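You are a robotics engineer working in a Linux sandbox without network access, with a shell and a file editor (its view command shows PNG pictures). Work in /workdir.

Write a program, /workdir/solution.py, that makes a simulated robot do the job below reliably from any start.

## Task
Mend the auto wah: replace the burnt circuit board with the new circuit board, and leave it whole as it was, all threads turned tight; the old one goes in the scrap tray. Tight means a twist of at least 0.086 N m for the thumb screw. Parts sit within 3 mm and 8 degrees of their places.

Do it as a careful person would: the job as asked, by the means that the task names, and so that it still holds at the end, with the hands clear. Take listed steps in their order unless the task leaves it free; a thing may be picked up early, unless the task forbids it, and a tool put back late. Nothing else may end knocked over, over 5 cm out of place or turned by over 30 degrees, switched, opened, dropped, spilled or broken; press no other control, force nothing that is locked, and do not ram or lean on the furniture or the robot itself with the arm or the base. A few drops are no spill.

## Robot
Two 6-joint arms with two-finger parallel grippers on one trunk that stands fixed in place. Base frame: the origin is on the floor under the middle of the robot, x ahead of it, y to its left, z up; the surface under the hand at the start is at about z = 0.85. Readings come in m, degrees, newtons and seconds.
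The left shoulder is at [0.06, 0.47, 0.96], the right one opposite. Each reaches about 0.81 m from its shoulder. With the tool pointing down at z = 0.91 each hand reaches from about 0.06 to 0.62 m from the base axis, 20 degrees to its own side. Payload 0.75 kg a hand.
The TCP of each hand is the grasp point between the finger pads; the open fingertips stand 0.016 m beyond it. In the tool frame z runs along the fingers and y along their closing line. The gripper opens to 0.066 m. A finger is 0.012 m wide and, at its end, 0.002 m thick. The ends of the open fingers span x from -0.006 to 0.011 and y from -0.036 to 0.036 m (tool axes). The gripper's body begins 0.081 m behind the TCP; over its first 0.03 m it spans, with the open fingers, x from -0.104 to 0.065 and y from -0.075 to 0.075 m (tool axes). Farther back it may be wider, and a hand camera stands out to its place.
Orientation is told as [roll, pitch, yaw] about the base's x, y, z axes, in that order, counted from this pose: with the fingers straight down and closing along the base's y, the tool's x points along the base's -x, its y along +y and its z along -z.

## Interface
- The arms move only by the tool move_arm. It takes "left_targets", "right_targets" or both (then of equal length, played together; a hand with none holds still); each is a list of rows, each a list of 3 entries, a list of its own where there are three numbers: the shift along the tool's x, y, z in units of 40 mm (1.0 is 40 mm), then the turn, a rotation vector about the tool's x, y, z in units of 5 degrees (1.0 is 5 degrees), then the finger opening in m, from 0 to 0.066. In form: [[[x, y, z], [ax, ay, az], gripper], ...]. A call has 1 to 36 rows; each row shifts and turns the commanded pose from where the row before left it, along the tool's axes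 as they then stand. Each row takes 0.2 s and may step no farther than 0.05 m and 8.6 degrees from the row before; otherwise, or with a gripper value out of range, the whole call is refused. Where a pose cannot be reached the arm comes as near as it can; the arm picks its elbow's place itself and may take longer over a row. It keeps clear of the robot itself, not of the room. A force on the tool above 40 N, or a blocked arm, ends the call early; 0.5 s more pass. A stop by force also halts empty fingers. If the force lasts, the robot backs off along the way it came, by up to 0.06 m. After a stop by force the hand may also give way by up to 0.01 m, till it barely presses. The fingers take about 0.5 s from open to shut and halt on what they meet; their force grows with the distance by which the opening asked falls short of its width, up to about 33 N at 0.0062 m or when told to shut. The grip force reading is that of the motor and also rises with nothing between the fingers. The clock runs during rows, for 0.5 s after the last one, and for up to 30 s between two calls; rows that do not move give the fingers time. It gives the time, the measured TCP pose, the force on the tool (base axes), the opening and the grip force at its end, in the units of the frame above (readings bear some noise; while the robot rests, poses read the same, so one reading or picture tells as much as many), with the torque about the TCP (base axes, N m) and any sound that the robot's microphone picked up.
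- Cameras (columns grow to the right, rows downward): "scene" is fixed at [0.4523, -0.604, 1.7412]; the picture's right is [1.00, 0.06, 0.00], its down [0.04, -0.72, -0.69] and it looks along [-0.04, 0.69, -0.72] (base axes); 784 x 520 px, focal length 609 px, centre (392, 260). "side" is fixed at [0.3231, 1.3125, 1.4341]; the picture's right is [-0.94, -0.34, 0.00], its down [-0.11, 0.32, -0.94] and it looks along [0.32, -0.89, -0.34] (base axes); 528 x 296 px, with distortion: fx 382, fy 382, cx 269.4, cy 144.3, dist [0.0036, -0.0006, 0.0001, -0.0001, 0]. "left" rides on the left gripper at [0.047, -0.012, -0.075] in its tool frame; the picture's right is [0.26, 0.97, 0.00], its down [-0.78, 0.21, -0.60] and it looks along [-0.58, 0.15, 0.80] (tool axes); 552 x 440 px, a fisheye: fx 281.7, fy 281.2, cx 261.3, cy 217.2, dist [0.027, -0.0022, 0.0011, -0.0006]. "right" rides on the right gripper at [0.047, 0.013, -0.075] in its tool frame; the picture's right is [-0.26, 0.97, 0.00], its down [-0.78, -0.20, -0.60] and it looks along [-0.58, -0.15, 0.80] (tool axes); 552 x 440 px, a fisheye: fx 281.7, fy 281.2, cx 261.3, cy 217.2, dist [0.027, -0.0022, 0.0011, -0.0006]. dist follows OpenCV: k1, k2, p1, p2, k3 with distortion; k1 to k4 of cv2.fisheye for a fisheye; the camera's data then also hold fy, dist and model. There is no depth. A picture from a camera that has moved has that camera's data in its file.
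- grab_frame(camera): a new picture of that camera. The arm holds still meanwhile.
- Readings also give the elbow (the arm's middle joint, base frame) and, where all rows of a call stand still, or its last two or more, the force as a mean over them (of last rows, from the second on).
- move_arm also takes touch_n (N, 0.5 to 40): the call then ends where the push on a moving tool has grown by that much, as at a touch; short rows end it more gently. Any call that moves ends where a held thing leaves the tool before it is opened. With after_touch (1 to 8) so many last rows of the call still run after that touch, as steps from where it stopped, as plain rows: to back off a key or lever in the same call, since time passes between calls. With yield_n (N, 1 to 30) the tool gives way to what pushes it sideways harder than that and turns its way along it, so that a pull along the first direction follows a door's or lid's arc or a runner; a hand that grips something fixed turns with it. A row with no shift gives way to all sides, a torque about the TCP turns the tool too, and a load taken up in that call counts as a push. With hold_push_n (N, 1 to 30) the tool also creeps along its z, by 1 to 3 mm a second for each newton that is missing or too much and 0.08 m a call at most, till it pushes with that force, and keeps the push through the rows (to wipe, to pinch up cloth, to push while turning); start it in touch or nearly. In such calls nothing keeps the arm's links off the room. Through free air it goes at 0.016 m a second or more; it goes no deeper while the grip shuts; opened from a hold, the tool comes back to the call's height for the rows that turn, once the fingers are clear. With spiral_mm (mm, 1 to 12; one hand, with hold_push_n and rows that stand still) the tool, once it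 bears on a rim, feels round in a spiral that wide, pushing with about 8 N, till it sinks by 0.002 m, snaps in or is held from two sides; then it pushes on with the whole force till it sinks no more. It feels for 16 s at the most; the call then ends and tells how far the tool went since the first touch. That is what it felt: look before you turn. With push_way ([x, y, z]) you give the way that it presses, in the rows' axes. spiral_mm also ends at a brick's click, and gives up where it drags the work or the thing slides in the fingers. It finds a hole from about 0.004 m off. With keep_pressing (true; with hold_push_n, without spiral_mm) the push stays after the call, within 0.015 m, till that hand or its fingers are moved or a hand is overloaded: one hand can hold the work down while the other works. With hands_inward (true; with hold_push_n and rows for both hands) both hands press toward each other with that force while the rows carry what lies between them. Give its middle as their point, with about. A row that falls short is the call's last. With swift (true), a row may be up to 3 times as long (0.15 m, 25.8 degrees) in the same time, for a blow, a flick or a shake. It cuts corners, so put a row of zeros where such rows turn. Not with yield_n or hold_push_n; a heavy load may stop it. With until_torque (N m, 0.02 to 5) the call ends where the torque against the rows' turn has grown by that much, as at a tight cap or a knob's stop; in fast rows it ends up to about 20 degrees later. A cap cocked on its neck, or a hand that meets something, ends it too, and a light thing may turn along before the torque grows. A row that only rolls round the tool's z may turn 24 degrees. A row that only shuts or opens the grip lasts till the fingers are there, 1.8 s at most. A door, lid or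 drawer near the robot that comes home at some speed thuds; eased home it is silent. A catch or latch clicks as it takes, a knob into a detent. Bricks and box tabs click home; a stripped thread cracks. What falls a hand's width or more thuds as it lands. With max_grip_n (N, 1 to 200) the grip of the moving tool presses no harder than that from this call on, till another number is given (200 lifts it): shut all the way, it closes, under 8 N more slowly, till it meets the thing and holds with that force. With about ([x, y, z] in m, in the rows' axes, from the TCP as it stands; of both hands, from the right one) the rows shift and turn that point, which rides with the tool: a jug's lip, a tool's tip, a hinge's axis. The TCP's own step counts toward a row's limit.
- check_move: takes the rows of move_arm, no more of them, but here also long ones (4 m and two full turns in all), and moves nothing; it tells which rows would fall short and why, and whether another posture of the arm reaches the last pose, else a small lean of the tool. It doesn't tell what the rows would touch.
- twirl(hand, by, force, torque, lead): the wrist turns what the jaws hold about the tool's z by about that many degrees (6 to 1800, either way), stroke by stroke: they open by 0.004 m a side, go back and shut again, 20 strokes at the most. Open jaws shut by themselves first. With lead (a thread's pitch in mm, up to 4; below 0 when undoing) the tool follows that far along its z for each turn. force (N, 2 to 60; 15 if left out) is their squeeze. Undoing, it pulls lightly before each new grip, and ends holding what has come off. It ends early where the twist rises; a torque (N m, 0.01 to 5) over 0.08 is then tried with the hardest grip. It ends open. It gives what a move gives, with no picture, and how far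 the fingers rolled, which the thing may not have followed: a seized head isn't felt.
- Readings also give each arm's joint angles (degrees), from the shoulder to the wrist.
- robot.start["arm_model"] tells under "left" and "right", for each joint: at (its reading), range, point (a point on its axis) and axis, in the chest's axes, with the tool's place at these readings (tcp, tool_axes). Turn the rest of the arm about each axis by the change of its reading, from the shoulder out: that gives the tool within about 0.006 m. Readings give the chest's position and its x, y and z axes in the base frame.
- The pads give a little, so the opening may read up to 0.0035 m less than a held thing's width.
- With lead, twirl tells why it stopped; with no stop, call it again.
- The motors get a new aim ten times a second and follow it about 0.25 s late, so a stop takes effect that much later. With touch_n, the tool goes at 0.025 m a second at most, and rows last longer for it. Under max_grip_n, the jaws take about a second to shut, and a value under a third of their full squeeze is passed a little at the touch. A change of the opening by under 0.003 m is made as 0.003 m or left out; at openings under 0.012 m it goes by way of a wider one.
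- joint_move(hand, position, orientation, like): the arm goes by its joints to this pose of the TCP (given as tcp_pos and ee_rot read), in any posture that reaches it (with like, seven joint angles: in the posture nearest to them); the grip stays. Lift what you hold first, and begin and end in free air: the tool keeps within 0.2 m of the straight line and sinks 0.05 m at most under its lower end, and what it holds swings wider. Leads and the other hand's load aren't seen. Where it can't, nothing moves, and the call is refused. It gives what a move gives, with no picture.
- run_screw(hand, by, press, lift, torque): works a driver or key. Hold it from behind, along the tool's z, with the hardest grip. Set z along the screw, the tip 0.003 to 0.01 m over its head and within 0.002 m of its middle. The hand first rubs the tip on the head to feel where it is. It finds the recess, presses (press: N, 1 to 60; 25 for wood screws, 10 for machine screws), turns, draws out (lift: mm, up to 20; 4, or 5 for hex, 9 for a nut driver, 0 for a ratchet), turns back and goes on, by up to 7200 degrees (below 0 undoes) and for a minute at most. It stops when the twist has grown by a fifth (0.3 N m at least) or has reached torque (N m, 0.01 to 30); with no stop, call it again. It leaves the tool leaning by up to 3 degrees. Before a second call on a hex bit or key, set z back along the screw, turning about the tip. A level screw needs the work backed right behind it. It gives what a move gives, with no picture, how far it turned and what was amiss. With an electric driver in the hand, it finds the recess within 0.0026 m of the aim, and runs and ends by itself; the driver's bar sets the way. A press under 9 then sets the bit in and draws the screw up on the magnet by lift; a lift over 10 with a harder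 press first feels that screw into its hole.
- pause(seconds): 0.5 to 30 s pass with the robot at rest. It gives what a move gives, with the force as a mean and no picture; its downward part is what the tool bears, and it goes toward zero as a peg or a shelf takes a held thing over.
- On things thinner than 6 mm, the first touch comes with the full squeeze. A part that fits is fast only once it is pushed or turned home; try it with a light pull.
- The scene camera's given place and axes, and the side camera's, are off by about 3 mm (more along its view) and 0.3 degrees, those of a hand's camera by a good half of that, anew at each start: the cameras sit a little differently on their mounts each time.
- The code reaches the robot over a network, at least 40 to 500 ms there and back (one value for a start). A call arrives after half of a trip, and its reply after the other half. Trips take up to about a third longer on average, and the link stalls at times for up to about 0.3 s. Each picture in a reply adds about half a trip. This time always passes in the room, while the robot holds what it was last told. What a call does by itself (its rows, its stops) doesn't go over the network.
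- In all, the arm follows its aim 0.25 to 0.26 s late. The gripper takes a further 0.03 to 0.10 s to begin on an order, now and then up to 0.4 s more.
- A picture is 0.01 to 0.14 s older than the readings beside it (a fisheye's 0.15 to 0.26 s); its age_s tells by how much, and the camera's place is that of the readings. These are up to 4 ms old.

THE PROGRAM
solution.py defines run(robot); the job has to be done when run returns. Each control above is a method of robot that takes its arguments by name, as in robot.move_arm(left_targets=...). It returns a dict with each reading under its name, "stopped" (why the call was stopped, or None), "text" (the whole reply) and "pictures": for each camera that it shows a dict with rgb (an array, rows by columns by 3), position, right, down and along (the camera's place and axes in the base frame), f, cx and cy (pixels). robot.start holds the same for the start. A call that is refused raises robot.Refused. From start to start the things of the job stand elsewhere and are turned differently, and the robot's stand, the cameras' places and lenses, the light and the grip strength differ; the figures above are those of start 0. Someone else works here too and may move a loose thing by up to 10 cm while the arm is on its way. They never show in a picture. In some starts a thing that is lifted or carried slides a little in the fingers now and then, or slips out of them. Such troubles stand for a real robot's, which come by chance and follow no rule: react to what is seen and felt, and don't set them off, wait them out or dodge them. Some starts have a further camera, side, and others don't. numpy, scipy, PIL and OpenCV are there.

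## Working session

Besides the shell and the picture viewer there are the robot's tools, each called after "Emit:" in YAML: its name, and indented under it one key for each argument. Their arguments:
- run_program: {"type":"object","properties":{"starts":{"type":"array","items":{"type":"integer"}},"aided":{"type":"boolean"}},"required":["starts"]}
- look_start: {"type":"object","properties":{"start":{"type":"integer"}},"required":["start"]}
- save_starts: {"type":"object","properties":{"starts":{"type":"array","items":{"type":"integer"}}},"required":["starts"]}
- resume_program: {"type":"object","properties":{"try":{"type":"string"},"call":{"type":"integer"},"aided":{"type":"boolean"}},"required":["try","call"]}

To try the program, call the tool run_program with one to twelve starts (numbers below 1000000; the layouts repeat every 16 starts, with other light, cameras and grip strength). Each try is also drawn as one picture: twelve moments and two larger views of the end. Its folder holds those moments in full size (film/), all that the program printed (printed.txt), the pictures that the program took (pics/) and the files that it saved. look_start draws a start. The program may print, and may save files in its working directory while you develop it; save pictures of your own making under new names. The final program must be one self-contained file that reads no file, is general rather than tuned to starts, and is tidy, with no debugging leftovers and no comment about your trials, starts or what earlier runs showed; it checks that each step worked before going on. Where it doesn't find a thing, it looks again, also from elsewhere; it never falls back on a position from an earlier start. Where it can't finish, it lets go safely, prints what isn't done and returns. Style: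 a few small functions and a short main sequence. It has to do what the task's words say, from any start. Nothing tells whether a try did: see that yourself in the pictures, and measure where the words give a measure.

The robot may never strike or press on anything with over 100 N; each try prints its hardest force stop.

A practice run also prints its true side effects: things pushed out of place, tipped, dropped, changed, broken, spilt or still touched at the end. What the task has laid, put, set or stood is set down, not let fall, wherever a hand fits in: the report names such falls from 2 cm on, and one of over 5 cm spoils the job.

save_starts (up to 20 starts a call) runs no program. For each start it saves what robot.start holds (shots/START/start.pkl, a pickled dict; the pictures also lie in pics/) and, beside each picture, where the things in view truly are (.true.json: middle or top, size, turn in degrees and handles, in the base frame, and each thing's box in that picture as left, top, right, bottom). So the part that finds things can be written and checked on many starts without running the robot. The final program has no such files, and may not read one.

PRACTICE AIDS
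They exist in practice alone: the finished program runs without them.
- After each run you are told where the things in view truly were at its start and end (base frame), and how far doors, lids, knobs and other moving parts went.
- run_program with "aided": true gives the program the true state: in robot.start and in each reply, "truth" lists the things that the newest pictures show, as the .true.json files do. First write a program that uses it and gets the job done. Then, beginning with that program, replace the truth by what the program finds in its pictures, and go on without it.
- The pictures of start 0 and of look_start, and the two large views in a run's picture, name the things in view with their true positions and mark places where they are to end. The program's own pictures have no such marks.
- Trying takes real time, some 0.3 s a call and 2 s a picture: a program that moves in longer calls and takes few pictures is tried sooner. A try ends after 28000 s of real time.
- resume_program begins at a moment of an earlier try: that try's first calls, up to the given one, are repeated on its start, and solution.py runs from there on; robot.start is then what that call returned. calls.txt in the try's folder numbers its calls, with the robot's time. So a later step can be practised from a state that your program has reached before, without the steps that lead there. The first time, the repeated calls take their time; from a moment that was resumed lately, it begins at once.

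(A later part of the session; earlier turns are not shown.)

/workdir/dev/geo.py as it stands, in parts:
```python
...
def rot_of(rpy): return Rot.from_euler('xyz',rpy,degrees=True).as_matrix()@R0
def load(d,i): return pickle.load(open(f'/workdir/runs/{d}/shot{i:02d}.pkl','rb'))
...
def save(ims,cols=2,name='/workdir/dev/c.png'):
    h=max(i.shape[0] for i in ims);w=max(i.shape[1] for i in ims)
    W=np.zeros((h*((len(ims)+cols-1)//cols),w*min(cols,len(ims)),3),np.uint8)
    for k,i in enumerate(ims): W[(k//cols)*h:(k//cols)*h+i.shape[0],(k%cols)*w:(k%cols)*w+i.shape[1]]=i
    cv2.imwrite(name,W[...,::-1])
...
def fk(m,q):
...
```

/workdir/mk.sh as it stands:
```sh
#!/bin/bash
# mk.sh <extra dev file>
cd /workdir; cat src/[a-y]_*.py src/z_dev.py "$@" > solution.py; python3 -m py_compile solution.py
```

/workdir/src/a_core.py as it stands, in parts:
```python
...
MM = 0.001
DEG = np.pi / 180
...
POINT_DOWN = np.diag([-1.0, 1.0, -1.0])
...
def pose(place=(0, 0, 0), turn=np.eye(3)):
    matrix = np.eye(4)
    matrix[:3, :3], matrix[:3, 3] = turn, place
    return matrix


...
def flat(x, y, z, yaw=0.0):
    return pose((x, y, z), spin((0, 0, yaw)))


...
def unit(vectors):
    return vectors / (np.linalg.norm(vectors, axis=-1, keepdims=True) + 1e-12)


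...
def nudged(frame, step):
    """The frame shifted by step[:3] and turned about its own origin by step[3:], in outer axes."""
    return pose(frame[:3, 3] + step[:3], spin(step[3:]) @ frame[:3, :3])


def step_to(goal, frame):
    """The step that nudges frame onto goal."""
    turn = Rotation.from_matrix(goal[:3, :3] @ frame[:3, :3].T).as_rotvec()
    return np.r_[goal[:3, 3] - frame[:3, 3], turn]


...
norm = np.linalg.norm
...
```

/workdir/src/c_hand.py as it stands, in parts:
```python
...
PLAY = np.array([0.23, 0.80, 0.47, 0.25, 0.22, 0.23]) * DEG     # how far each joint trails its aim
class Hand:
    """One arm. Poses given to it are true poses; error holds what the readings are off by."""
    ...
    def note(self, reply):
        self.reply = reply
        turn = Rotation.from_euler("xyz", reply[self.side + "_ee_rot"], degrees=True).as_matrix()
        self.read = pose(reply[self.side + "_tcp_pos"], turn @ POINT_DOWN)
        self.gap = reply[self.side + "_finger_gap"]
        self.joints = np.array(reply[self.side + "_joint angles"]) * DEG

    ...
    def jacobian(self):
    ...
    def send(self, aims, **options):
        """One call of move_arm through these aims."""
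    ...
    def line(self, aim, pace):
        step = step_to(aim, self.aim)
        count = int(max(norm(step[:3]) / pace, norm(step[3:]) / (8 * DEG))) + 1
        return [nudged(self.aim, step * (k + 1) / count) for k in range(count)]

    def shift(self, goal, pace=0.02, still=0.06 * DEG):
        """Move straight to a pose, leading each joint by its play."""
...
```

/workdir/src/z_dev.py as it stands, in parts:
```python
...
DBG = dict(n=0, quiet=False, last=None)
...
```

View /workdir/dev/c.png

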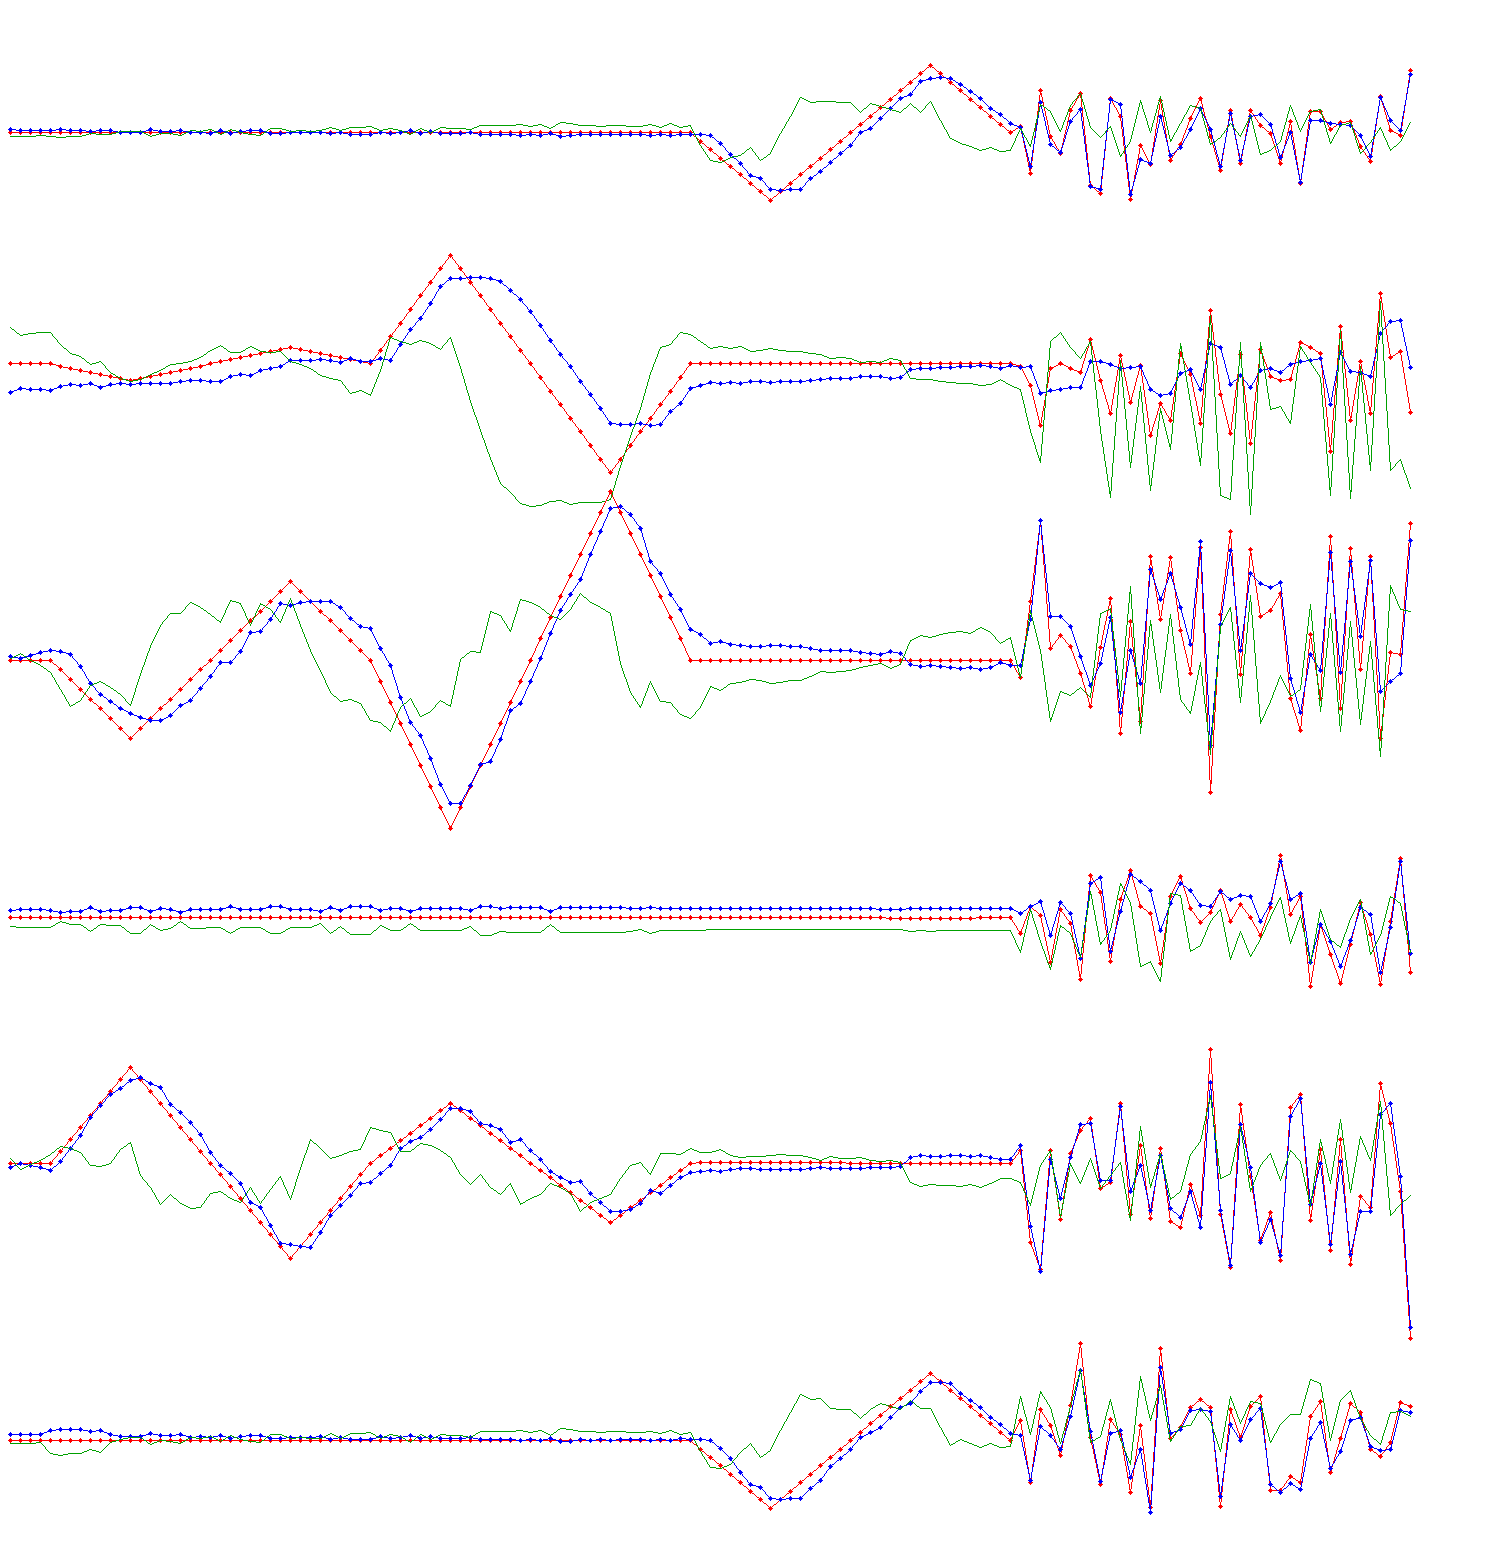

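```bash
cd /workdir && cat > dev/e6.py <<'EOF'
def down(x,y,z,yaw=0): return flat(x,y,z,yaw)@pose(turn=POINT_DOWN)
U=np.array([MM]*3+[DEG]*3)
def trim(h,goal,hold,park,gain,log):
    slope=h.jacobian();before=h.read
    miss=step_to(goal,h.tool)
    full=np.linalg.solve(slope,miss)
    use=abs(full)>np.array([0.3,-1,0.4,-1,-1,-1])*DEG
    W=1/np.array([0.2*MM,0.2*MM,0.5*MM,1*DEG,1*DEG,0.3*DEG])
    turns=np.zeros(6);turns[use]=np.linalg.lstsq(slope[:,use]*W[:,None],miss*W,rcond=None)[0]
    turns*=abs(turns)>np.array([0.05,0.07,0.05,0.05,0.05,0.2])*DEG
    way=np.sign(turns)
    lead=np.where(way>0,h.lead[0],np.where(way<0,h.lead[1],h.lead.mean(0)))
    aims=h.line(nudged(h.read,slope@(turns+lead)),0.02)
    aims+=[aims[-1]]*hold
    if park: aims+=[nudged(h.read,slope@(turns+h.lead.mean(0)))]
    h.send(aims)
    went=np.linalg.solve(slope,step_to(h.read,before))
    short=np.clip(turns-went,-.3*DEG,.3*DEG)
    h.lead[0]+=gain*short*(way>0);h.lead[1]+=gain*short*(way<0)
    log.append((turns/DEG,went/DEG,lead/DEG))
def run(robot):
    DBG['quiet']=True
    R=Hand(robot,'right');R.shift(down(0.3,-0.3,1.05))
    L=Hand(robot,'left');rng=np.random.default_rng(0);out={}
    for c in ([0.36,0.25,0.91],[0.41,0.08,0.95]):
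      L.shift(down(c[0],c[1],0.97))
      for hold,park in((0,0),(1,1),(3,1)):
        L.lead=np.array([L.sag+PLAY,L.sag-PLAY]);M=[];log=[]
        for k in range(12):
            goal=nudged(down(*c),rng.uniform(-1,1,6)*np.array([10,10,6,1,1,5])*U)
            L.shift(goal);m=[step_to(goal,L.tool)/U]
            for i in range(7):
                trim(L,goal,hold,park,0.4,log);m.append(step_to(goal,L.tool)/U)
            L.note(robot.pause(seconds=2));m.append(step_to(goal,L.tool)/U)
            M.append(m)
        M=np.array(M);out[(c[0],hold,park)]=(M,log)
        print(c,hold,park,'lead',(L.lead/DEG).round(2).tolist())
        print(' xy med',np.median(norm(M[...,:2],axis=2),0).round(2),'\n xy max',norm(M[...,:2],axis=2).max(0).round(2),'\n z rms',np.sqrt((M[...,2]**2).mean(0)).round(2),'\n tilt',norm(M[...,3:5],axis=2).max(0).round(2),'\n drift',np.sqrt(((M[:,-1]-M[:,-2])**2).mean(0)).round(2))
    pickle.dump(out,open('log.pkl','wb'))
EOF
./mk.sh dev/e6.py
```

```text
(no output)
```

Emit:
run_program:
  starts: [3]
  aided: true

```text
start 3: the program ran to its end; ended at 893 s after 651 calls; force stops 0; side effects: none; picture: runs/012_start3/film.png
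truly, at the start (base frame, m): new circuit board middle [0.289, -0.105, 0.859], turned -79.0 degrees; back plate middle [0.36, 0.07, 0.912], turned -90.0 degrees; thumb screw middle [0.36, 0.121, 0.91], turned -90.0 degrees; thumb screw middle [0.36, 0.019, 0.91], turned -90.0 degrees; wah scrap top [0.434, -0.112, 0.854], turned -72.0 degrees; wah pedal case middle [0.36, 0.07, 0.883], turned -90.0 degrees; scrap tray middle [0.434, -0.112, 0.864], turned -72.0 degrees; nine-volt battery middle [0.585, -0.065, 0.874], turned -117.0 degrees; test button middle [0.614, 0.162, 0.887], slid to -0.0 (shut 0.0, open 0.004); nine-volt battery middle [0.6, 0.03, 0.874], turned -98.0 degrees; battery tester middle [0.63, 0.14, 0.865], turned -90.0 degrees; tip tinner tin lid middle [0.59, 0.33, 0.865], turned -90.0 degrees; nine-volt battery middle [0.645, -0.005, 0.874], turned -56.0 degrees
truly, at the end (base frame, m): new circuit board middle [0.289, -0.105, 0.859], turned -79.0 degrees; back plate middle [0.36, 0.07, 0.912], turned -90.0 degrees; thumb screw middle [0.36, 0.121, 0.91], turned -90.0 degrees; thumb screw middle [0.36, 0.019, 0.91], turned -90.0 degrees; wah scrap top [0.434, -0.112, 0.854], turned -72.0 degrees; wah pedal case middle [0.36, 0.07, 0.883], turned -90.0 degrees; nine-volt battery middle [0.6, 0.03, 0.874], turned -98.0 degrees; scrap tray middle [0.434, -0.112, 0.864], turned -72.0 degrees; test button middle [0.614, 0.162, 0.887], slid to -0.0 (shut 0.0, open 0.004); battery tester middle [0.63, 0.14, 0.865], turned -90.0 degrees; nine-volt battery middle [0.585, -0.065, 0.874], turned -117.0 degrees; nine-volt battery middle [0.645, -0.005, 0.874], turned -56.0 degrees; tip tinner tin lid middle [0.59, 0.33, 0.865], turned -90.0 degrees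; tip tinner tin middle [0.59, 0.33, 0.857], turned -90.0 degrees; guitar pick middle [0.546, 0.377, 0.851], turned 21.0 degrees; spare pickup middle [0.619, -0.168, 0.859], turned -70.0 degrees
truly, parts that move: test button slides from 0 (shut) to 4 (open) mm: -0 at the start, -0 to -0 on the way, -0 at the end
[0.36, 0.25, 0.91] 0 0 lead [[0.31, 0.62, 0.41, -0.4, 0.28, 0.33], [-0.17, -0.87, -0.42, -0.47, -0.22, 0.18]]
 xy med [1.35 0.77 0.6  0.75 0.67 0.33 0.29 0.46 0.51] 
 xy max [2.33 1.64 1.36 1.23 1.5  1.08 1.04 1.15 0.9 ] 
 z rms [1.71 0.97 1.14 0.58 0.62 0.58 0.29 0.29 0.31] 
 tilt [0.46 0.86 0.94 0.69 0.79 0.77 0.63 0.69 0.63] 
 drift [0.15 0.29 0.16 0.08 0.04 0.03]
[0.36, 0.25, 0.91] 1 1 lead [[0.39, 0.47, 0.87, -0.14, 0.13, 0.59], [-0.16, -1.1, -0.36, -0.74, -0.31, 0.11]]
 xy med [0.71 0.78 0.42 0.41 0.43 0.3  0.38 0.5  0.54] 
 xy max [2.2  1.71 1.05 1.91 0.94 0.7  1.07 1.78 1.78] 
 z rms [1.48 0.79 0.4  0.28 0.33 0.35 0.22 0.25 0.28] 
 tilt [0.39 0.67 0.74 0.65 0.65 0.89 0.5  0.61 0.61] 
 drift [0.12 0.09 0.14 0.   0.03 0.03]
[0.36, 0.25, 0.91] 3 1 lead [[0.21, 0.18, 0.5, -0.25, 0.23, 0.5], [-0.19, -1.05, -0.36, -0.54, -0.16, 0.19]]
 xy med [0.65 0.64 0.5  0.43 0.5  0.3  0.67 0.47 0.49] 
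 xy max [1.67 0.99 1.09 0.86 0.95 1.2  1.22 1.34 1.21] 
 z rms [1.48 1.01 0.57 0.53 0.38 0.41 0.48 0.97 1.02] 
 tilt [0.54 0.59 0.68 0.54 0.52 0.67 0.47 0.63 0.63] 
 drift [0.11 0.11 0.25 0.03 0.05 0.04]
[0.41, 0.08, 0.95] 0 0 lead [[0.1, -0.02, 1.45, -0.03, -0.14, 0.43], [-0.3, -2.08, -0.63, -0.31, -0.73, 0.04]]
 xy med [1.87 1.   0.68 0.73 0.58 0.82 1.04 0.49 0.59] 
 xy max [4.33 2.07 1.78 2.04 2.48 2.15 1.46 3.5  3.92] 
 z rms [1.38 1.83 1.39 1.43 1.51 1.39 1.72 1.76 1.82] 
 tilt [0.56 1.01 0.74 0.9  0.77 0.77 0.7  1.   1.  ] 
 drift [0.18 0.17 0.5  0.07 0.07 0.  ]
[0.41, 0.08, 0.95] 1 1 lead [[0.24, 0.11, 1.55, -0.12, 0.06, 0.44], [-0.22, -1.79, -0.64, -0.4, -0.27, 0.1]]
 xy med [1.15 0.88 0.6  0.78 0.62 0.52 0.53 0.54 0.56] 
 xy max [2.19 3.01 1.35 1.67 1.3  1.73 1.22 1.35 1.35] 
 z rms [0.94 1.61 1.59 1.18 1.61 1.24 0.71 1.03 0.96] 
 tilt [0.33 0.87 0.96 0.93 0.85 0.83 0.99 1.01 0.93] 
 drift [0.21 0.23 0.26 0.08 0.06 0.  ]
[0.41, 0.08, 0.95] 3 1 lead [[0.12, 0.47, 0.76, -0.15, 0.12, 0.27], [-0.34, -1.3, -0.67, -0.24, -0.15, -0.13]]
 xy med [2.27 0.68 0.71 0.62 0.43 0.79 0.44 0.47 0.41] 
 xy max [3.73 1.37 2.01 1.31 1.2  1.2  0.91 1.39 1.19] 
 z rms [1.98 1.4  0.83 1.29 1.36 0.6  0.72 1.51 1.34] 
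 tilt [0.57 0.79 0.75 0.98 0.69 0.75 0.72 0.73 0.73] 
 drift [0.08 0.12 0.22 0.04 0.04 0.04]
```

```bash
cd /workdir && cat > dev/fr2.py <<'EOF'
import sys;sys.path.insert(0,'/workdir/dev')
from geo import *
out=pickle.load(open('/workdir/runs/012_start3/log.pkl','rb'))
M,log=out[(0.36,1,1)]
for k in range(14,42): print(log[k][0].round(2),log[k][1].round(2),log[k][2].round(2))
ims=[]
for key,(M,log) in out.items():
    T=np.array([l[0] for l in log]);Wn=np.array([l[1] for l in log]);Ld=np.array([l[2] for l in log])
    for j in range(6):
        im=np.full((280,300,3),255,np.uint8);cv2.line(im,(0,140),(300,140),(0,0,0));cv2.line(im,(150,0),(150,280),(0,0,0))
        c=np.mean(Ld[:,j])
        for t,w,l in zip(T[:,j],Wn[:,j],Ld[:,j]): cv2.circle(im,(int(150+(t+l-c)*(100 if j in(1,2) else 200)),int(140-w*200)),2,(255,0,0) if t else (0,0,255),-1)
        cv2.putText(im,f'{key} q{j+1}',(3,15),0,0.5,(0,0,0));ims.append(im)
save(ims,6)
EOF
python3 dev/fr2.py
```

```text
[ 0.   0.4  0.  -0.   0.  -0. ] [ 0.06  0.57  0.12 -0.16 -0.06  0.14] [ 0.16  0.59  0.2  -0.51  0.05  0.36]
[ 0.   -0.25  0.    0.   -0.08 -0.  ] [-0.03 -0.22 -0.04 -0.04 -0.1  -0.01] [ 0.16 -0.97  0.2  -0.51 -0.14  0.36]
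[ 0.   -0.    0.    0.11  0.08 -0.  ] [ 0.04 -0.05  0.04  0.07  0.08  0.01] [ 0.16 -0.23  0.2  -0.36  0.25  0.36]
[ 0.    0.    0.   -0.05 -0.07 -0.  ] [-0.  0. -0. -0.  0. -0.] [ 0.16 -0.23  0.2  -0.67 -0.14  0.36]
[ 0.    0.    0.   -0.05 -0.07 -0.  ] [-0.01 -0.01  0.01 -0.   -0.   -0.01] [ 0.16 -0.23  0.2  -0.69 -0.16  0.36]
[ 0.    0.    0.   -0.   -0.09 -0.  ] [-0.  0. -0. -0.  0. -0.] [ 0.16 -0.23  0.2  -0.53 -0.19  0.36]
[ 0.    0.    0.   -0.   -0.09 -0.  ] [-0.  0. -0. -0.  0. -0.] [ 0.16 -0.23  0.2  -0.53 -0.23  0.36]
[ 0.   -0.1   0.   -0.44  0.    0.29] [ 0.    0.05 -0.11 -0.54 -0.06  0.45] [ 0.16 -0.98  0.2  -0.71 -0.01  0.67]
[ 0.   -0.07  0.    0.09  0.26 -0.  ] [ 0.06 -0.03  0.03 -0.03  0.29  0.07] [ 0.16 -1.04  0.2  -0.34  0.24  0.33]
[-0.34 -0.    0.    0.7  -0.07 -0.78] [-0.34 -0.06  0.06  0.8  -0.21 -0.81] [-0.07 -0.27  0.2  -0.3  -0.26  0.06]
[ 0.   -0.    0.   -0.1   0.06  0.  ] [ 0.01  0.02  0.06 -0.02  0.06  0.02] [ 0.16 -0.27  0.2  -0.67  0.24  0.34]
[ 0.   -0.1   0.   -0.11 -0.09  0.  ] [ 0.02 -0.22  0.08 -0.02 -0.37  0.13] [ 0.16 -1.06  0.2  -0.7  -0.21  0.34]
[ 0.    0.    0.   -0.13  0.15 -0.  ] [ 0.05  0.05 -0.07 -0.42  0.19  0.24] [ 0.16 -0.25  0.2  -0.74  0.23  0.34]
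[ 0.    0.    0.    0.19  0.06 -0.21] [ 0.01 -0.04  0.01  0.12  0.32 -0.35] [ 0.16 -0.25  0.2  -0.34  0.22  0.07]
[0.   0.19 0.   0.25 0.3  0.  ] [ 0.04  0.21  0.09  0.43  0.28 -0.06] [ 0.16  0.52  0.2  -0.31  0.12  0.36]
[ 0.   -0.09  0.   -0.26 -0.12  0.  ] [-0.01 -0.25  0.21 -0.21 -0.43 -0.01] [ 0.16 -1.01  0.2  -0.63 -0.09  0.36]
[ 0.  0.  0. -0. -0.  0.] [ 0.01 -0.01  0.03  0.   -0.02  0.01] [ 0.16 -0.22  0.2  -0.51  0.07  0.36]
[ 0. -0.  0. -0. -0.  0.] [-0.   -0.01  0.04 -0.   -0.03 -0.  ] [ 0.16 -0.22  0.2  -0.51  0.07  0.36]
[ 0.   -0.    0.   -0.   -0.06  0.  ] [ 0.01 -0.01  0.02  0.   -0.    0.01] [ 0.16 -0.22  0.2  -0.51  0.03  0.36]
[ 0.   -0.    0.   -0.06 -0.09  0.  ] [-0.  0. -0. -0.  0. -0.] [ 0.16 -0.22  0.2  -0.65  0.    0.36]
[ 0.   -0.    0.   -0.06 -0.09  0.  ] [-0.   -0.02  0.03 -0.   -0.01 -0.  ] [ 0.16 -0.22  0.2  -0.67 -0.03  0.36]
[ 0.   -0.25  0.   -0.08 -0.   -0.25] [ 0.04 -0.27  0.03 -0.37 -0.01  0.01] [ 0.16 -0.95  0.2  -0.69  0.03  0.13]
[ 0.   -0.    0.    0.22 -0.   -0.  ] [ 0.02 -0.05  0.04  0.48  0.05 -0.31] [ 0.16 -0.22  0.2  -0.38  0.03  0.31]
[ 0.    0.    0.   -0.3  -0.15  0.  ] [-0.  0. -0. -0.  0. -0.] [ 0.16 -0.22  0.2  -0.58 -0.07  0.31]
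[ 0.    0.    0.   -0.3  -0.15  0.  ] [-0.02  0.05 -0.   -0.2  -0.42 -0.23] [ 0.16 -0.22  0.2  -0.7  -0.12  0.31]
[ 0.   -0.    0.   -0.05  0.27  0.33] [ 0.05 -0.03  0.04 -0.21  0.4   0.44] [ 0.16 -0.22  0.2  -0.74  0.12  0.6 ]
[ 0.   -0.    0.    0.06 -0.18 -0.  ] [-0.   -0.01 -0.01  0.    0.02 -0.  ] [ 0.16 -0.22  0.2  -0.48 -0.02  0.29]
[ 0.   -0.    0.    0.06 -0.19 -0.  ] [ 0.01  0.01 -0.01  0.    0.    0.01] [ 0.16 -0.22  0.2  -0.46 -0.1   0.29]
```

View /workdir/dev/c.png

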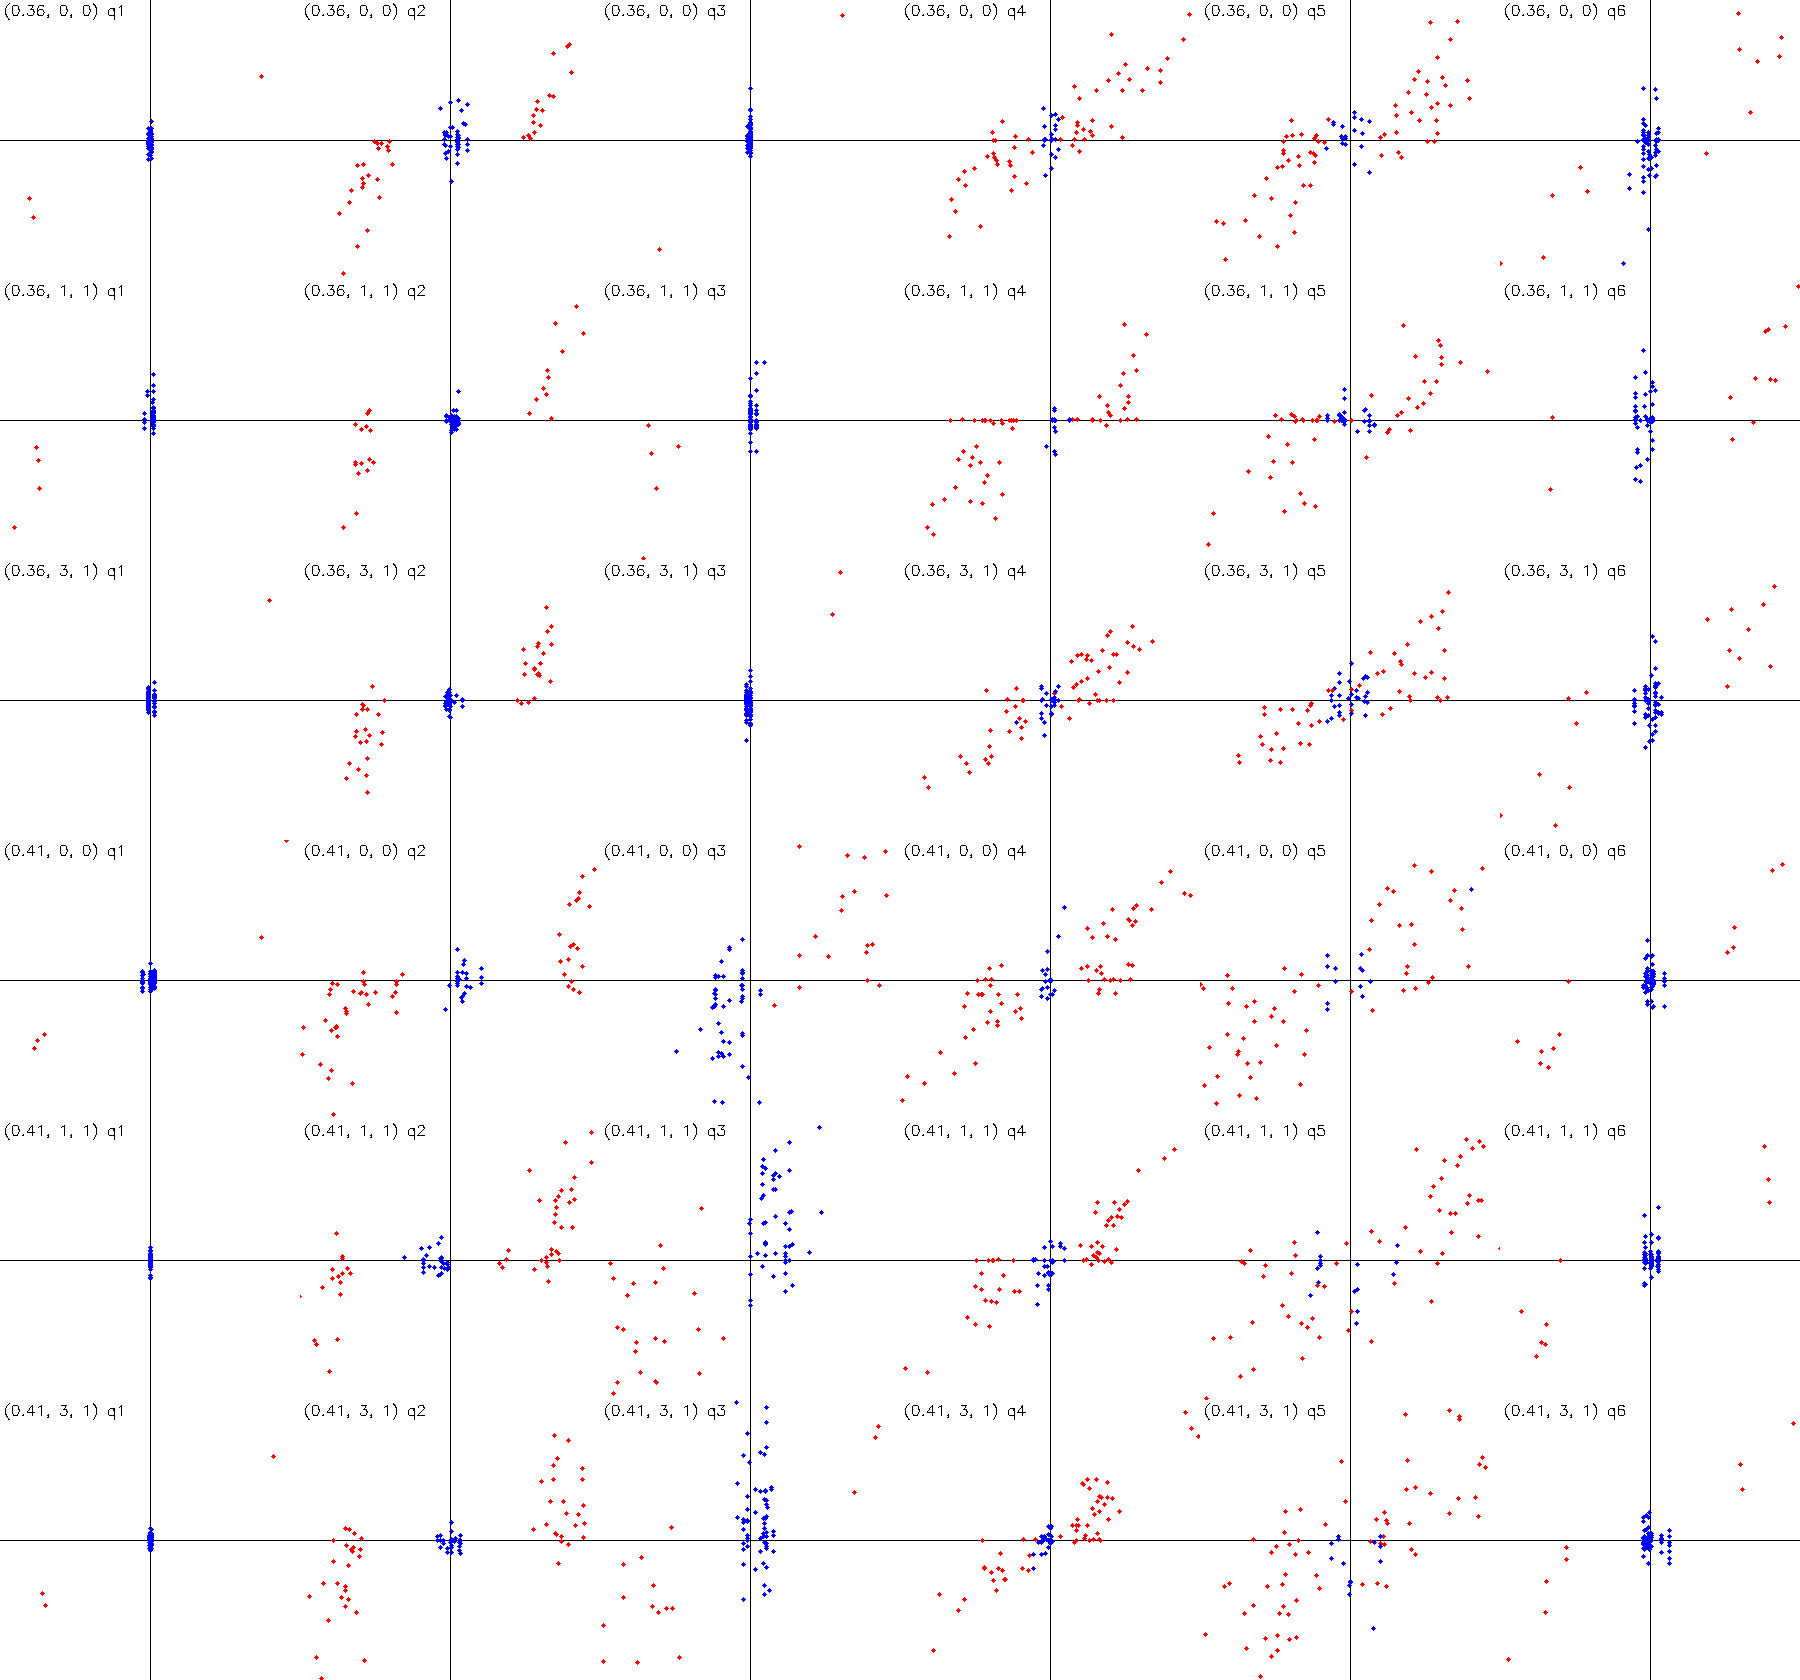

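```bash
cd /workdir && cat > dev/fr3.py <<'EOF'
import sys;sys.path.insert(0,'/workdir/dev')
from geo import *
log,am=pickle.load(open('/workdir/runs/005_start3/log.pkl','rb'))
m=am['left'];D=[];E=[]
for l in log:
    r=l[2];R,p,J=fk(m,r['left_joint angles'])
    d=np.r_[np.array(r['left_tcp_pos'])-p,Rot.from_matrix(rot_of(r['left_ee_rot'])@R.T).as_rotvec()]
    D.append(np.degrees(np.linalg.solve(J,d)));E.append(d*[1e3,1e3,1e3,57.3,57.3,57.3])
D=np.array(D);print(D.mean(0),D.std(0));print(np.mean(E,0),np.std(E,0))
for l in log[:22]: r=l[2];print(r['left_tcp_pos'],r['left_ee_rot'],r['left_joint angles'],r['left_elbow'],r['left_wrist_force'])
for l in log[70:100]: r=l[2];print(r['left_tcp_pos'],r['left_ee_rot'],r['left_joint angles'],r['left_elbow'],r['left_wrist_force'])
s=load('011_start3',50);print({k:v for k,v in s['pic'].items() if k!='rgb'})
EOF
python3 dev/fr3.py
```

```text
[-0.0033 -0.0131  0.0141  0.0217  0.0029 -0.0054] [0.0376 0.0385 0.0576 0.0352 0.055  0.046 ]
[-0.0839  0.0232  0.0325 -0.011   0.0188  0.0015] [0.2392 0.2112 0.2793 0.0458 0.0469 0.0402]
[0.3591, 0.1194, 0.9746] [-0.6, -0.3, 0.1] [49.5, 20.8, 0.0, 77.8, 0.2, 80.8, 49.5] [0.1648, 0.347, 1.2189] [0.5, -0.9, 3.2]
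[0.359, 0.1195, 0.9742] [-0.5, -0.2, 0.1] [49.5, 20.8, 0.0, 77.9, 0.2, 80.8, 49.5] [0.1648, 0.347, 1.2189] [-0.2, 0.3, 3.5]
[0.3589, 0.1196, 0.974] [-0.5, -0.2, 0.1] [49.5, 20.8, 0.0, 77.9, 0.2, 80.8, 49.5] [0.1659, 0.3471, 1.219] [-0.2, 0.2, 2.4]
[0.3589, 0.1197, 0.9738] [-0.5, -0.2, 0.1] [49.4, 20.8, 0.0, 77.9, 0.2, 80.8, 49.5] [0.1659, 0.3471, 1.219] [-0.3, -0.6, 2.9]
[0.3588, 0.1197, 0.9735] [-0.5, -0.2, 0.2] [49.4, 20.9, 0.0, 77.9, 0.2, 80.8, 49.5] [0.1659, 0.3471, 1.219] [-0.7, 0.4, 3.0]
[0.3586, 0.1201, 0.9731] [-0.3, -0.1, 0.2] [49.4, 20.9, 0.0, 77.9, 0.2, 80.9, 49.5] [0.166, 0.3459, 1.219] [-6.5, 7.4, -2.9]
[0.3581, 0.1207, 0.973] [-0.1, 0.1, 0.2] [49.4, 20.9, 0.0, 77.9, 0.2, 81.2, 49.5] [0.166, 0.3459, 1.219] [-6.1, 6.8, -3.1]
[0.3582, 0.1206, 0.9746] [-0.1, 0.1, 0.2] [49.4, 20.9, 0.0, 77.6, 0.2, 81.4, 49.5] [0.166, 0.3459, 1.219] [-7.5, 8.2, -2.8]
[0.3583, 0.1204, 0.9762] [-0.1, 0.2, 0.2] [49.4, 20.9, 0.0, 77.3, 0.2, 81.8, 49.5] [0.166, 0.3459, 1.219] [-6.5, 7.6, -3.0]
[0.3585, 0.1204, 0.9782] [-0.1, 0.1, 0.2] [49.4, 20.9, 0.0, 76.9, 0.2, 82.2, 49.5] [0.166, 0.3459, 1.219] [-6.4, 7.3, -3.5]
[0.3584, 0.1205, 0.9785] [0.0, 0.2, 0.1] [49.4, 21.0, 0.0, 76.9, 0.2, 82.3, 49.4] [0.166, 0.3459, 1.219] [-6.6, 6.4, -4.0]
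[0.3587, 0.1205, 0.9791] [0.0, 0.2, 0.1] [49.4, 21.0, 0.0, 76.7, 0.2, 82.5, 49.4] [0.166, 0.3459, 1.219] [-5.6, 6.8, -4.2]
[0.3584, 0.1205, 0.9798] [0.0, 0.3, 0.1] [49.4, 21.0, 0.0, 76.5, 0.2, 82.7, 49.4] [0.166, 0.3459, 1.219] [-6.0, 6.3, -2.9]
[0.3585, 0.1204, 0.9801] [0.0, 0.3, 0.1] [49.4, 21.0, 0.0, 76.5, 0.2, 82.8, 49.4] [0.166, 0.3459, 1.219] [-3.7, 3.9, -2.4]
[0.3589, 0.1197, 0.9804] [-0.1, 0.1, 0.1] [49.4, 21.0, 0.0, 76.5, 0.2, 82.6, 49.4] [0.166, 0.3459, 1.219] [2.1, -2.0, 1.9]
[0.3591, 0.1195, 0.9803] [-0.2, 0.1, 0.1] [49.4, 21.0, 0.0, 76.5, 0.2, 82.5, 49.4] [0.166, 0.3459, 1.219] [-0.4, 0.4, 1.7]
[0.3597, 0.1189, 0.9799] [-0.4, -0.1, 0.1] [49.4, 21.0, 0.0, 76.5, 0.2, 82.2, 49.4] [0.166, 0.3459, 1.219] [0.7, -2.0, 3.6]
[0.3596, 0.1192, 0.9785] [-0.3, -0.1, 0.1] [49.4, 21.0, 0.0, 76.8, 0.2, 82.0, 49.4] [0.166, 0.3459, 1.219] [3.3, -2.1, 3.0]
[0.3599, 0.1191, 0.9777] [-0.4, -0.1, 0.1] [49.4, 21.0, 0.0, 76.9, 0.2, 81.7, 49.4] [0.166, 0.3459, 1.219] [1.1, -1.7, 3.3]
[0.3597, 0.1192, 0.9763] [-0.4, -0.1, 0.1] [49.4, 21.0, 0.0, 77.2, 0.2, 81.5, 49.4] [0.166, 0.3459, 1.219] [1.0, -2.6, 3.2]
[0.36, 0.1192, 0.975] [-0.5, -0.2, 0.1] [49.4, 21.0, 0.0, 77.4, 0.2, 81.1, 49.4] [0.166, 0.3459, 1.219] [1.0, -1.5, 3.4]
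[0.3595, 0.1191, 0.9735] [-0.5, -0.2, 0.1] [49.4, 21.0, 0.0, 77.7, 0.2, 80.8, 49.4] [0.166, 0.3459, 1.219] [1.1, -1.5, 4.0]
[0.3592, 0.1207, 0.9715] [-0.3, 0.0, 0.1] [49.3, 21.0, 0.0, 78.2, 0.2, 80.7, 49.3] [0.1659, 0.3459, 1.2189] [-8.3, 7.6, -2.2]
[0.3602, 0.1217, 0.9714] [-0.3, 0.0, 0.1] [49.1, 21.0, 0.0, 78.1, 0.2, 80.7, 49.1] [0.167, 0.347, 1.219] [-6.8, 7.6, -2.6]
[0.3617, 0.1228, 0.9716] [-0.3, 0.0, 0.1] [48.9, 21.0, 0.0, 78.1, 0.2, 80.8, 48.9] [0.167, 0.347, 1.219] [-6.6, 7.4, -2.8]
[0.3629, 0.1239, 0.9718] [-0.3, 0.0, 0.0] [48.7, 21.0, 0.0, 78.1, 0.2, 80.8, 48.7] [0.1679, 0.3469, 1.2191] [-7.0, 8.0, -2.9]
[0.3647, 0.1252, 0.9716] [-0.3, 0.0, 0.0] [48.4, 21.0, 0.0, 78.0, 0.2, 80.8, 48.4] [0.168, 0.348, 1.219] [-3.5, 4.7, -0.8]
[0.365, 0.1255, 0.9716] [-0.3, 0.0, 0.0] [48.4, 21.0, 0.0, 78.0, 0.2, 80.8, 48.3] [0.168, 0.348, 1.219] [-2.3, 1.4, 0.4]
[0.3665, 0.1269, 0.9716] [-0.3, 0.0, 0.0] [48.1, 21.0, 0.0, 78.0, 0.2, 80.8, 48.1] [0.1691, 0.3479, 1.2191] [-1.6, 2.3, -0.3]
[0.3666, 0.1269, 0.9715] [-0.3, 0.0, 0.0] [48.1, 21.1, 0.0, 78.0, 0.2, 80.8, 48.1] [0.1691, 0.3479, 1.2191] [-1.8, 1.8, 0.0]
[0.3666, 0.1268, 0.9715] [-0.3, 0.0, 0.0] [48.1, 21.1, 0.0, 78.0, 0.2, 80.8, 48.1] [0.1691, 0.3479, 1.2191] [-5.1, 4.9, -1.2]
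[0.3666, 0.1268, 0.9715] [-0.3, 0.0, 0.0] [48.1, 21.1, 0.0, 78.0, 0.2, 80.8, 48.1] [0.1691, 0.3479, 1.2191] [-4.7, 5.8, 0.2]
[0.3652, 0.1255, 0.9716] [-0.3, 0.0, 0.0] [48.3, 21.1, 0.0, 78.0, 0.2, 80.8, 48.3] [0.1691, 0.3479, 1.2191] [-4.6, 5.6, -0.4]
[0.3642, 0.1245, 0.9717] [-0.3, 0.0, 0.0] [48.5, 21.1, 0.0, 78.0, 0.2, 80.8, 48.5] [0.1681, 0.3469, 1.2181] [-4.0, 6.3, -0.5]
[0.3631, 0.1234, 0.9714] [-0.3, 0.0, 0.1] [48.7, 21.1, 0.0, 78.0, 0.2, 80.8, 48.7] [0.1681, 0.3469, 1.2181] [-4.2, 5.7, -1.0]
[0.3619, 0.1224, 0.9715] [-0.3, 0.0, 0.1] [48.9, 21.1, 0.0, 78.0, 0.2, 80.8, 48.9] [0.1671, 0.3472, 1.2181] [-4.8, 5.2, -0.4]
[0.3608, 0.1214, 0.9715] [-0.3, 0.0, 0.1] [49.1, 21.1, 0.0, 77.9, 0.2, 80.8, 49.1] [0.1671, 0.346, 1.2179] [-4.5, 5.6, -0.2]
[0.3592, 0.1198, 0.9713] [-0.3, 0.0, 0.1] [49.4, 21.1, 0.0, 77.9, 0.2, 80.8, 49.4] [0.1671, 0.346, 1.2179] [-4.0, 4.5, -1.1]
[0.3586, 0.1193, 0.9715] [-0.3, 0.0, 0.1] [49.5, 21.1, 0.0, 77.9, 0.2, 80.8, 49.5] [0.166, 0.3461, 1.218] [-4.1, 5.0, -1.1]
[0.3573, 0.1181, 0.9715] [-0.3, 0.0, 0.0] [49.7, 21.1, 0.0, 77.9, 0.2, 80.8, 49.7] [0.1662, 0.3448, 1.2179] [-6.1, 8.1, -1.9]
[0.3558, 0.1171, 0.9716] [-0.3, 0.0, 0.0] [49.9, 21.1, 0.0, 77.9, 0.2, 80.8, 49.9] [0.1652, 0.3449, 1.2181] [-5.8, 6.7, -2.2]
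[0.3546, 0.1159, 0.9716] [-0.3, 0.0, 0.0] [50.1, 21.2, 0.0, 77.9, 0.2, 80.8, 50.1] [0.165, 0.3439, 1.2179] [-5.9, 7.6, -2.4]
[0.3542, 0.1151, 0.9714] [-0.2, 0.1, 0.0] [50.2, 21.3, 0.0, 77.7, 0.2, 80.9, 50.2] [0.165, 0.3439, 1.2179] [-6.5, 8.6, -2.9]
[0.3526, 0.1136, 0.9716] [-0.2, 0.1, 0.0] [50.5, 21.3, 0.0, 77.7, 0.2, 80.9, 50.5] [0.164, 0.3432, 1.2179] [-1.8, 4.1, -1.0]
[0.3521, 0.1132, 0.9715] [-0.2, 0.1, 0.1] [50.6, 21.3, 0.0, 77.7, 0.2, 80.9, 50.6] [0.164, 0.3432, 1.2179] [-3.1, 4.1, -0.6]
[0.3521, 0.1131, 0.9715] [-0.2, 0.1, 0.1] [50.6, 21.3, 0.0, 77.7, 0.2, 80.9, 50.6] [0.164, 0.3432, 1.2179] [-5.4, 6.5, -2.6]
[0.3522, 0.1131, 0.9715] [-0.2, 0.1, 0.1] [50.6, 21.3, 0.0, 77.6, 0.2, 80.9, 50.6] [0.164, 0.3432, 1.2179] [-3.1, 2.5, -0.6]
[0.3531, 0.1138, 0.9715] [-0.2, 0.1, 0.0] [50.5, 21.3, 0.0, 77.6, 0.2, 81.0, 50.4] [0.1654, 0.3431, 1.218] [-0.4, -1.1, 1.6]
[0.354, 0.1146, 0.9714] [-0.2, 0.1, 0.0] [50.3, 21.3, 0.0, 77.6, 0.2, 81.0, 50.3] [0.1654, 0.3431, 1.218] [-0.4, -0.9, 1.3]
[0.355, 0.1153, 0.9715] [-0.2, 0.1, 0.0] [50.2, 21.3, 0.0, 77.6, 0.2, 81.0, 50.1] [0.1648, 0.3441, 1.218] [1.3, -0.2, 1.0]
[0.3563, 0.1165, 0.9713] [-0.2, 0.1, 0.0] [49.9, 21.3, 0.0, 77.6, 0.2, 80.9, 49.9] [0.1661, 0.344, 1.2182] [3.4, -3.6, 2.4]
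[0.357, 0.1175, 0.9712] [-0.2, 0.1, 0.0] [49.8, 21.3, 0.0, 77.7, 0.2, 80.9, 49.7] [0.1661, 0.344, 1.2182] [0.1, -1.3, 2.0]
{'position': array([0.4056, 0.0848, 1.0256]), 'right': array([ 0.2783, -0.9604,  0.0165]), 'down': array([-0.7518, -0.2071,  0.626 ]), 'along': array([-0.5977, -0.1866, -0.7797]), 'f': 281.7, 'cx': 261.3, 'cy': 217.2, 'fy': 281.2, 'dist': array([ 0.027 , -0.0022,  0.0011, -0.0006]), 'model': 'fisheye', 'age_s': 0.221}
```

```bash
cd /workdir && cat > dev/e7.py <<'EOF'
def down(x,y,z,yaw=0): return flat(x,y,z,yaw)@pose(turn=POINT_DOWN)
U=np.array([MM]*3+[DEG]*3)
def run(robot):
    DBG['quiet']=True
    R=Hand(robot,'right');L=Hand(robot,'left')
    print(L.read[:3,3],robot.start['left_ee_rot'])
    print(robot.check_move(left_targets=[[[0,0,0],[0,0,0],0.066]]))
    print(robot.check_move(left_targets=[[[-20,0,0],[0,0,0],0.066]])['text'])
    print(robot.start['text'])
    R.shift(down(0.3,-0.3,1.05))
    c=np.array([0.36,0.25,0.93]);rad=unit(np.array([0.3,-0.22,0]));tan=np.cross([0,0,1],rad)
    L.shift(down(*c))
    for name,ax in(('tan',tan),('rad',rad)):
      for step,n,hold in((0.5,1,0),(0.5,1,3),(0.5,6,0),(1.5,1,0),(1.5,1,3),(1.5,8,0),(0.2,1,0)):
        L.send(L.line(down(*(c-ax*0.02)),0.01));L.send(L.line(down(*(c-ax*0.005)),0.002))
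        out=[]
        for k in range(14):
            a=L.aim;L.send([nudged(a,np.r_[ax*step*MM*(i+1)/n,0,0,0]) for i in range(n)]+[nudged(a,np.r_[ax*step*MM,0,0,0])]*hold)
            out.append((L.aim[:3,3]-L.read[:3,3])@ax/MM)
        print(name,step,n,hold,np.round(out,1),'sd %.2f'%np.std(out[2:]))
EOF
./mk.sh dev/e7.py
```

```text
(no output)
```

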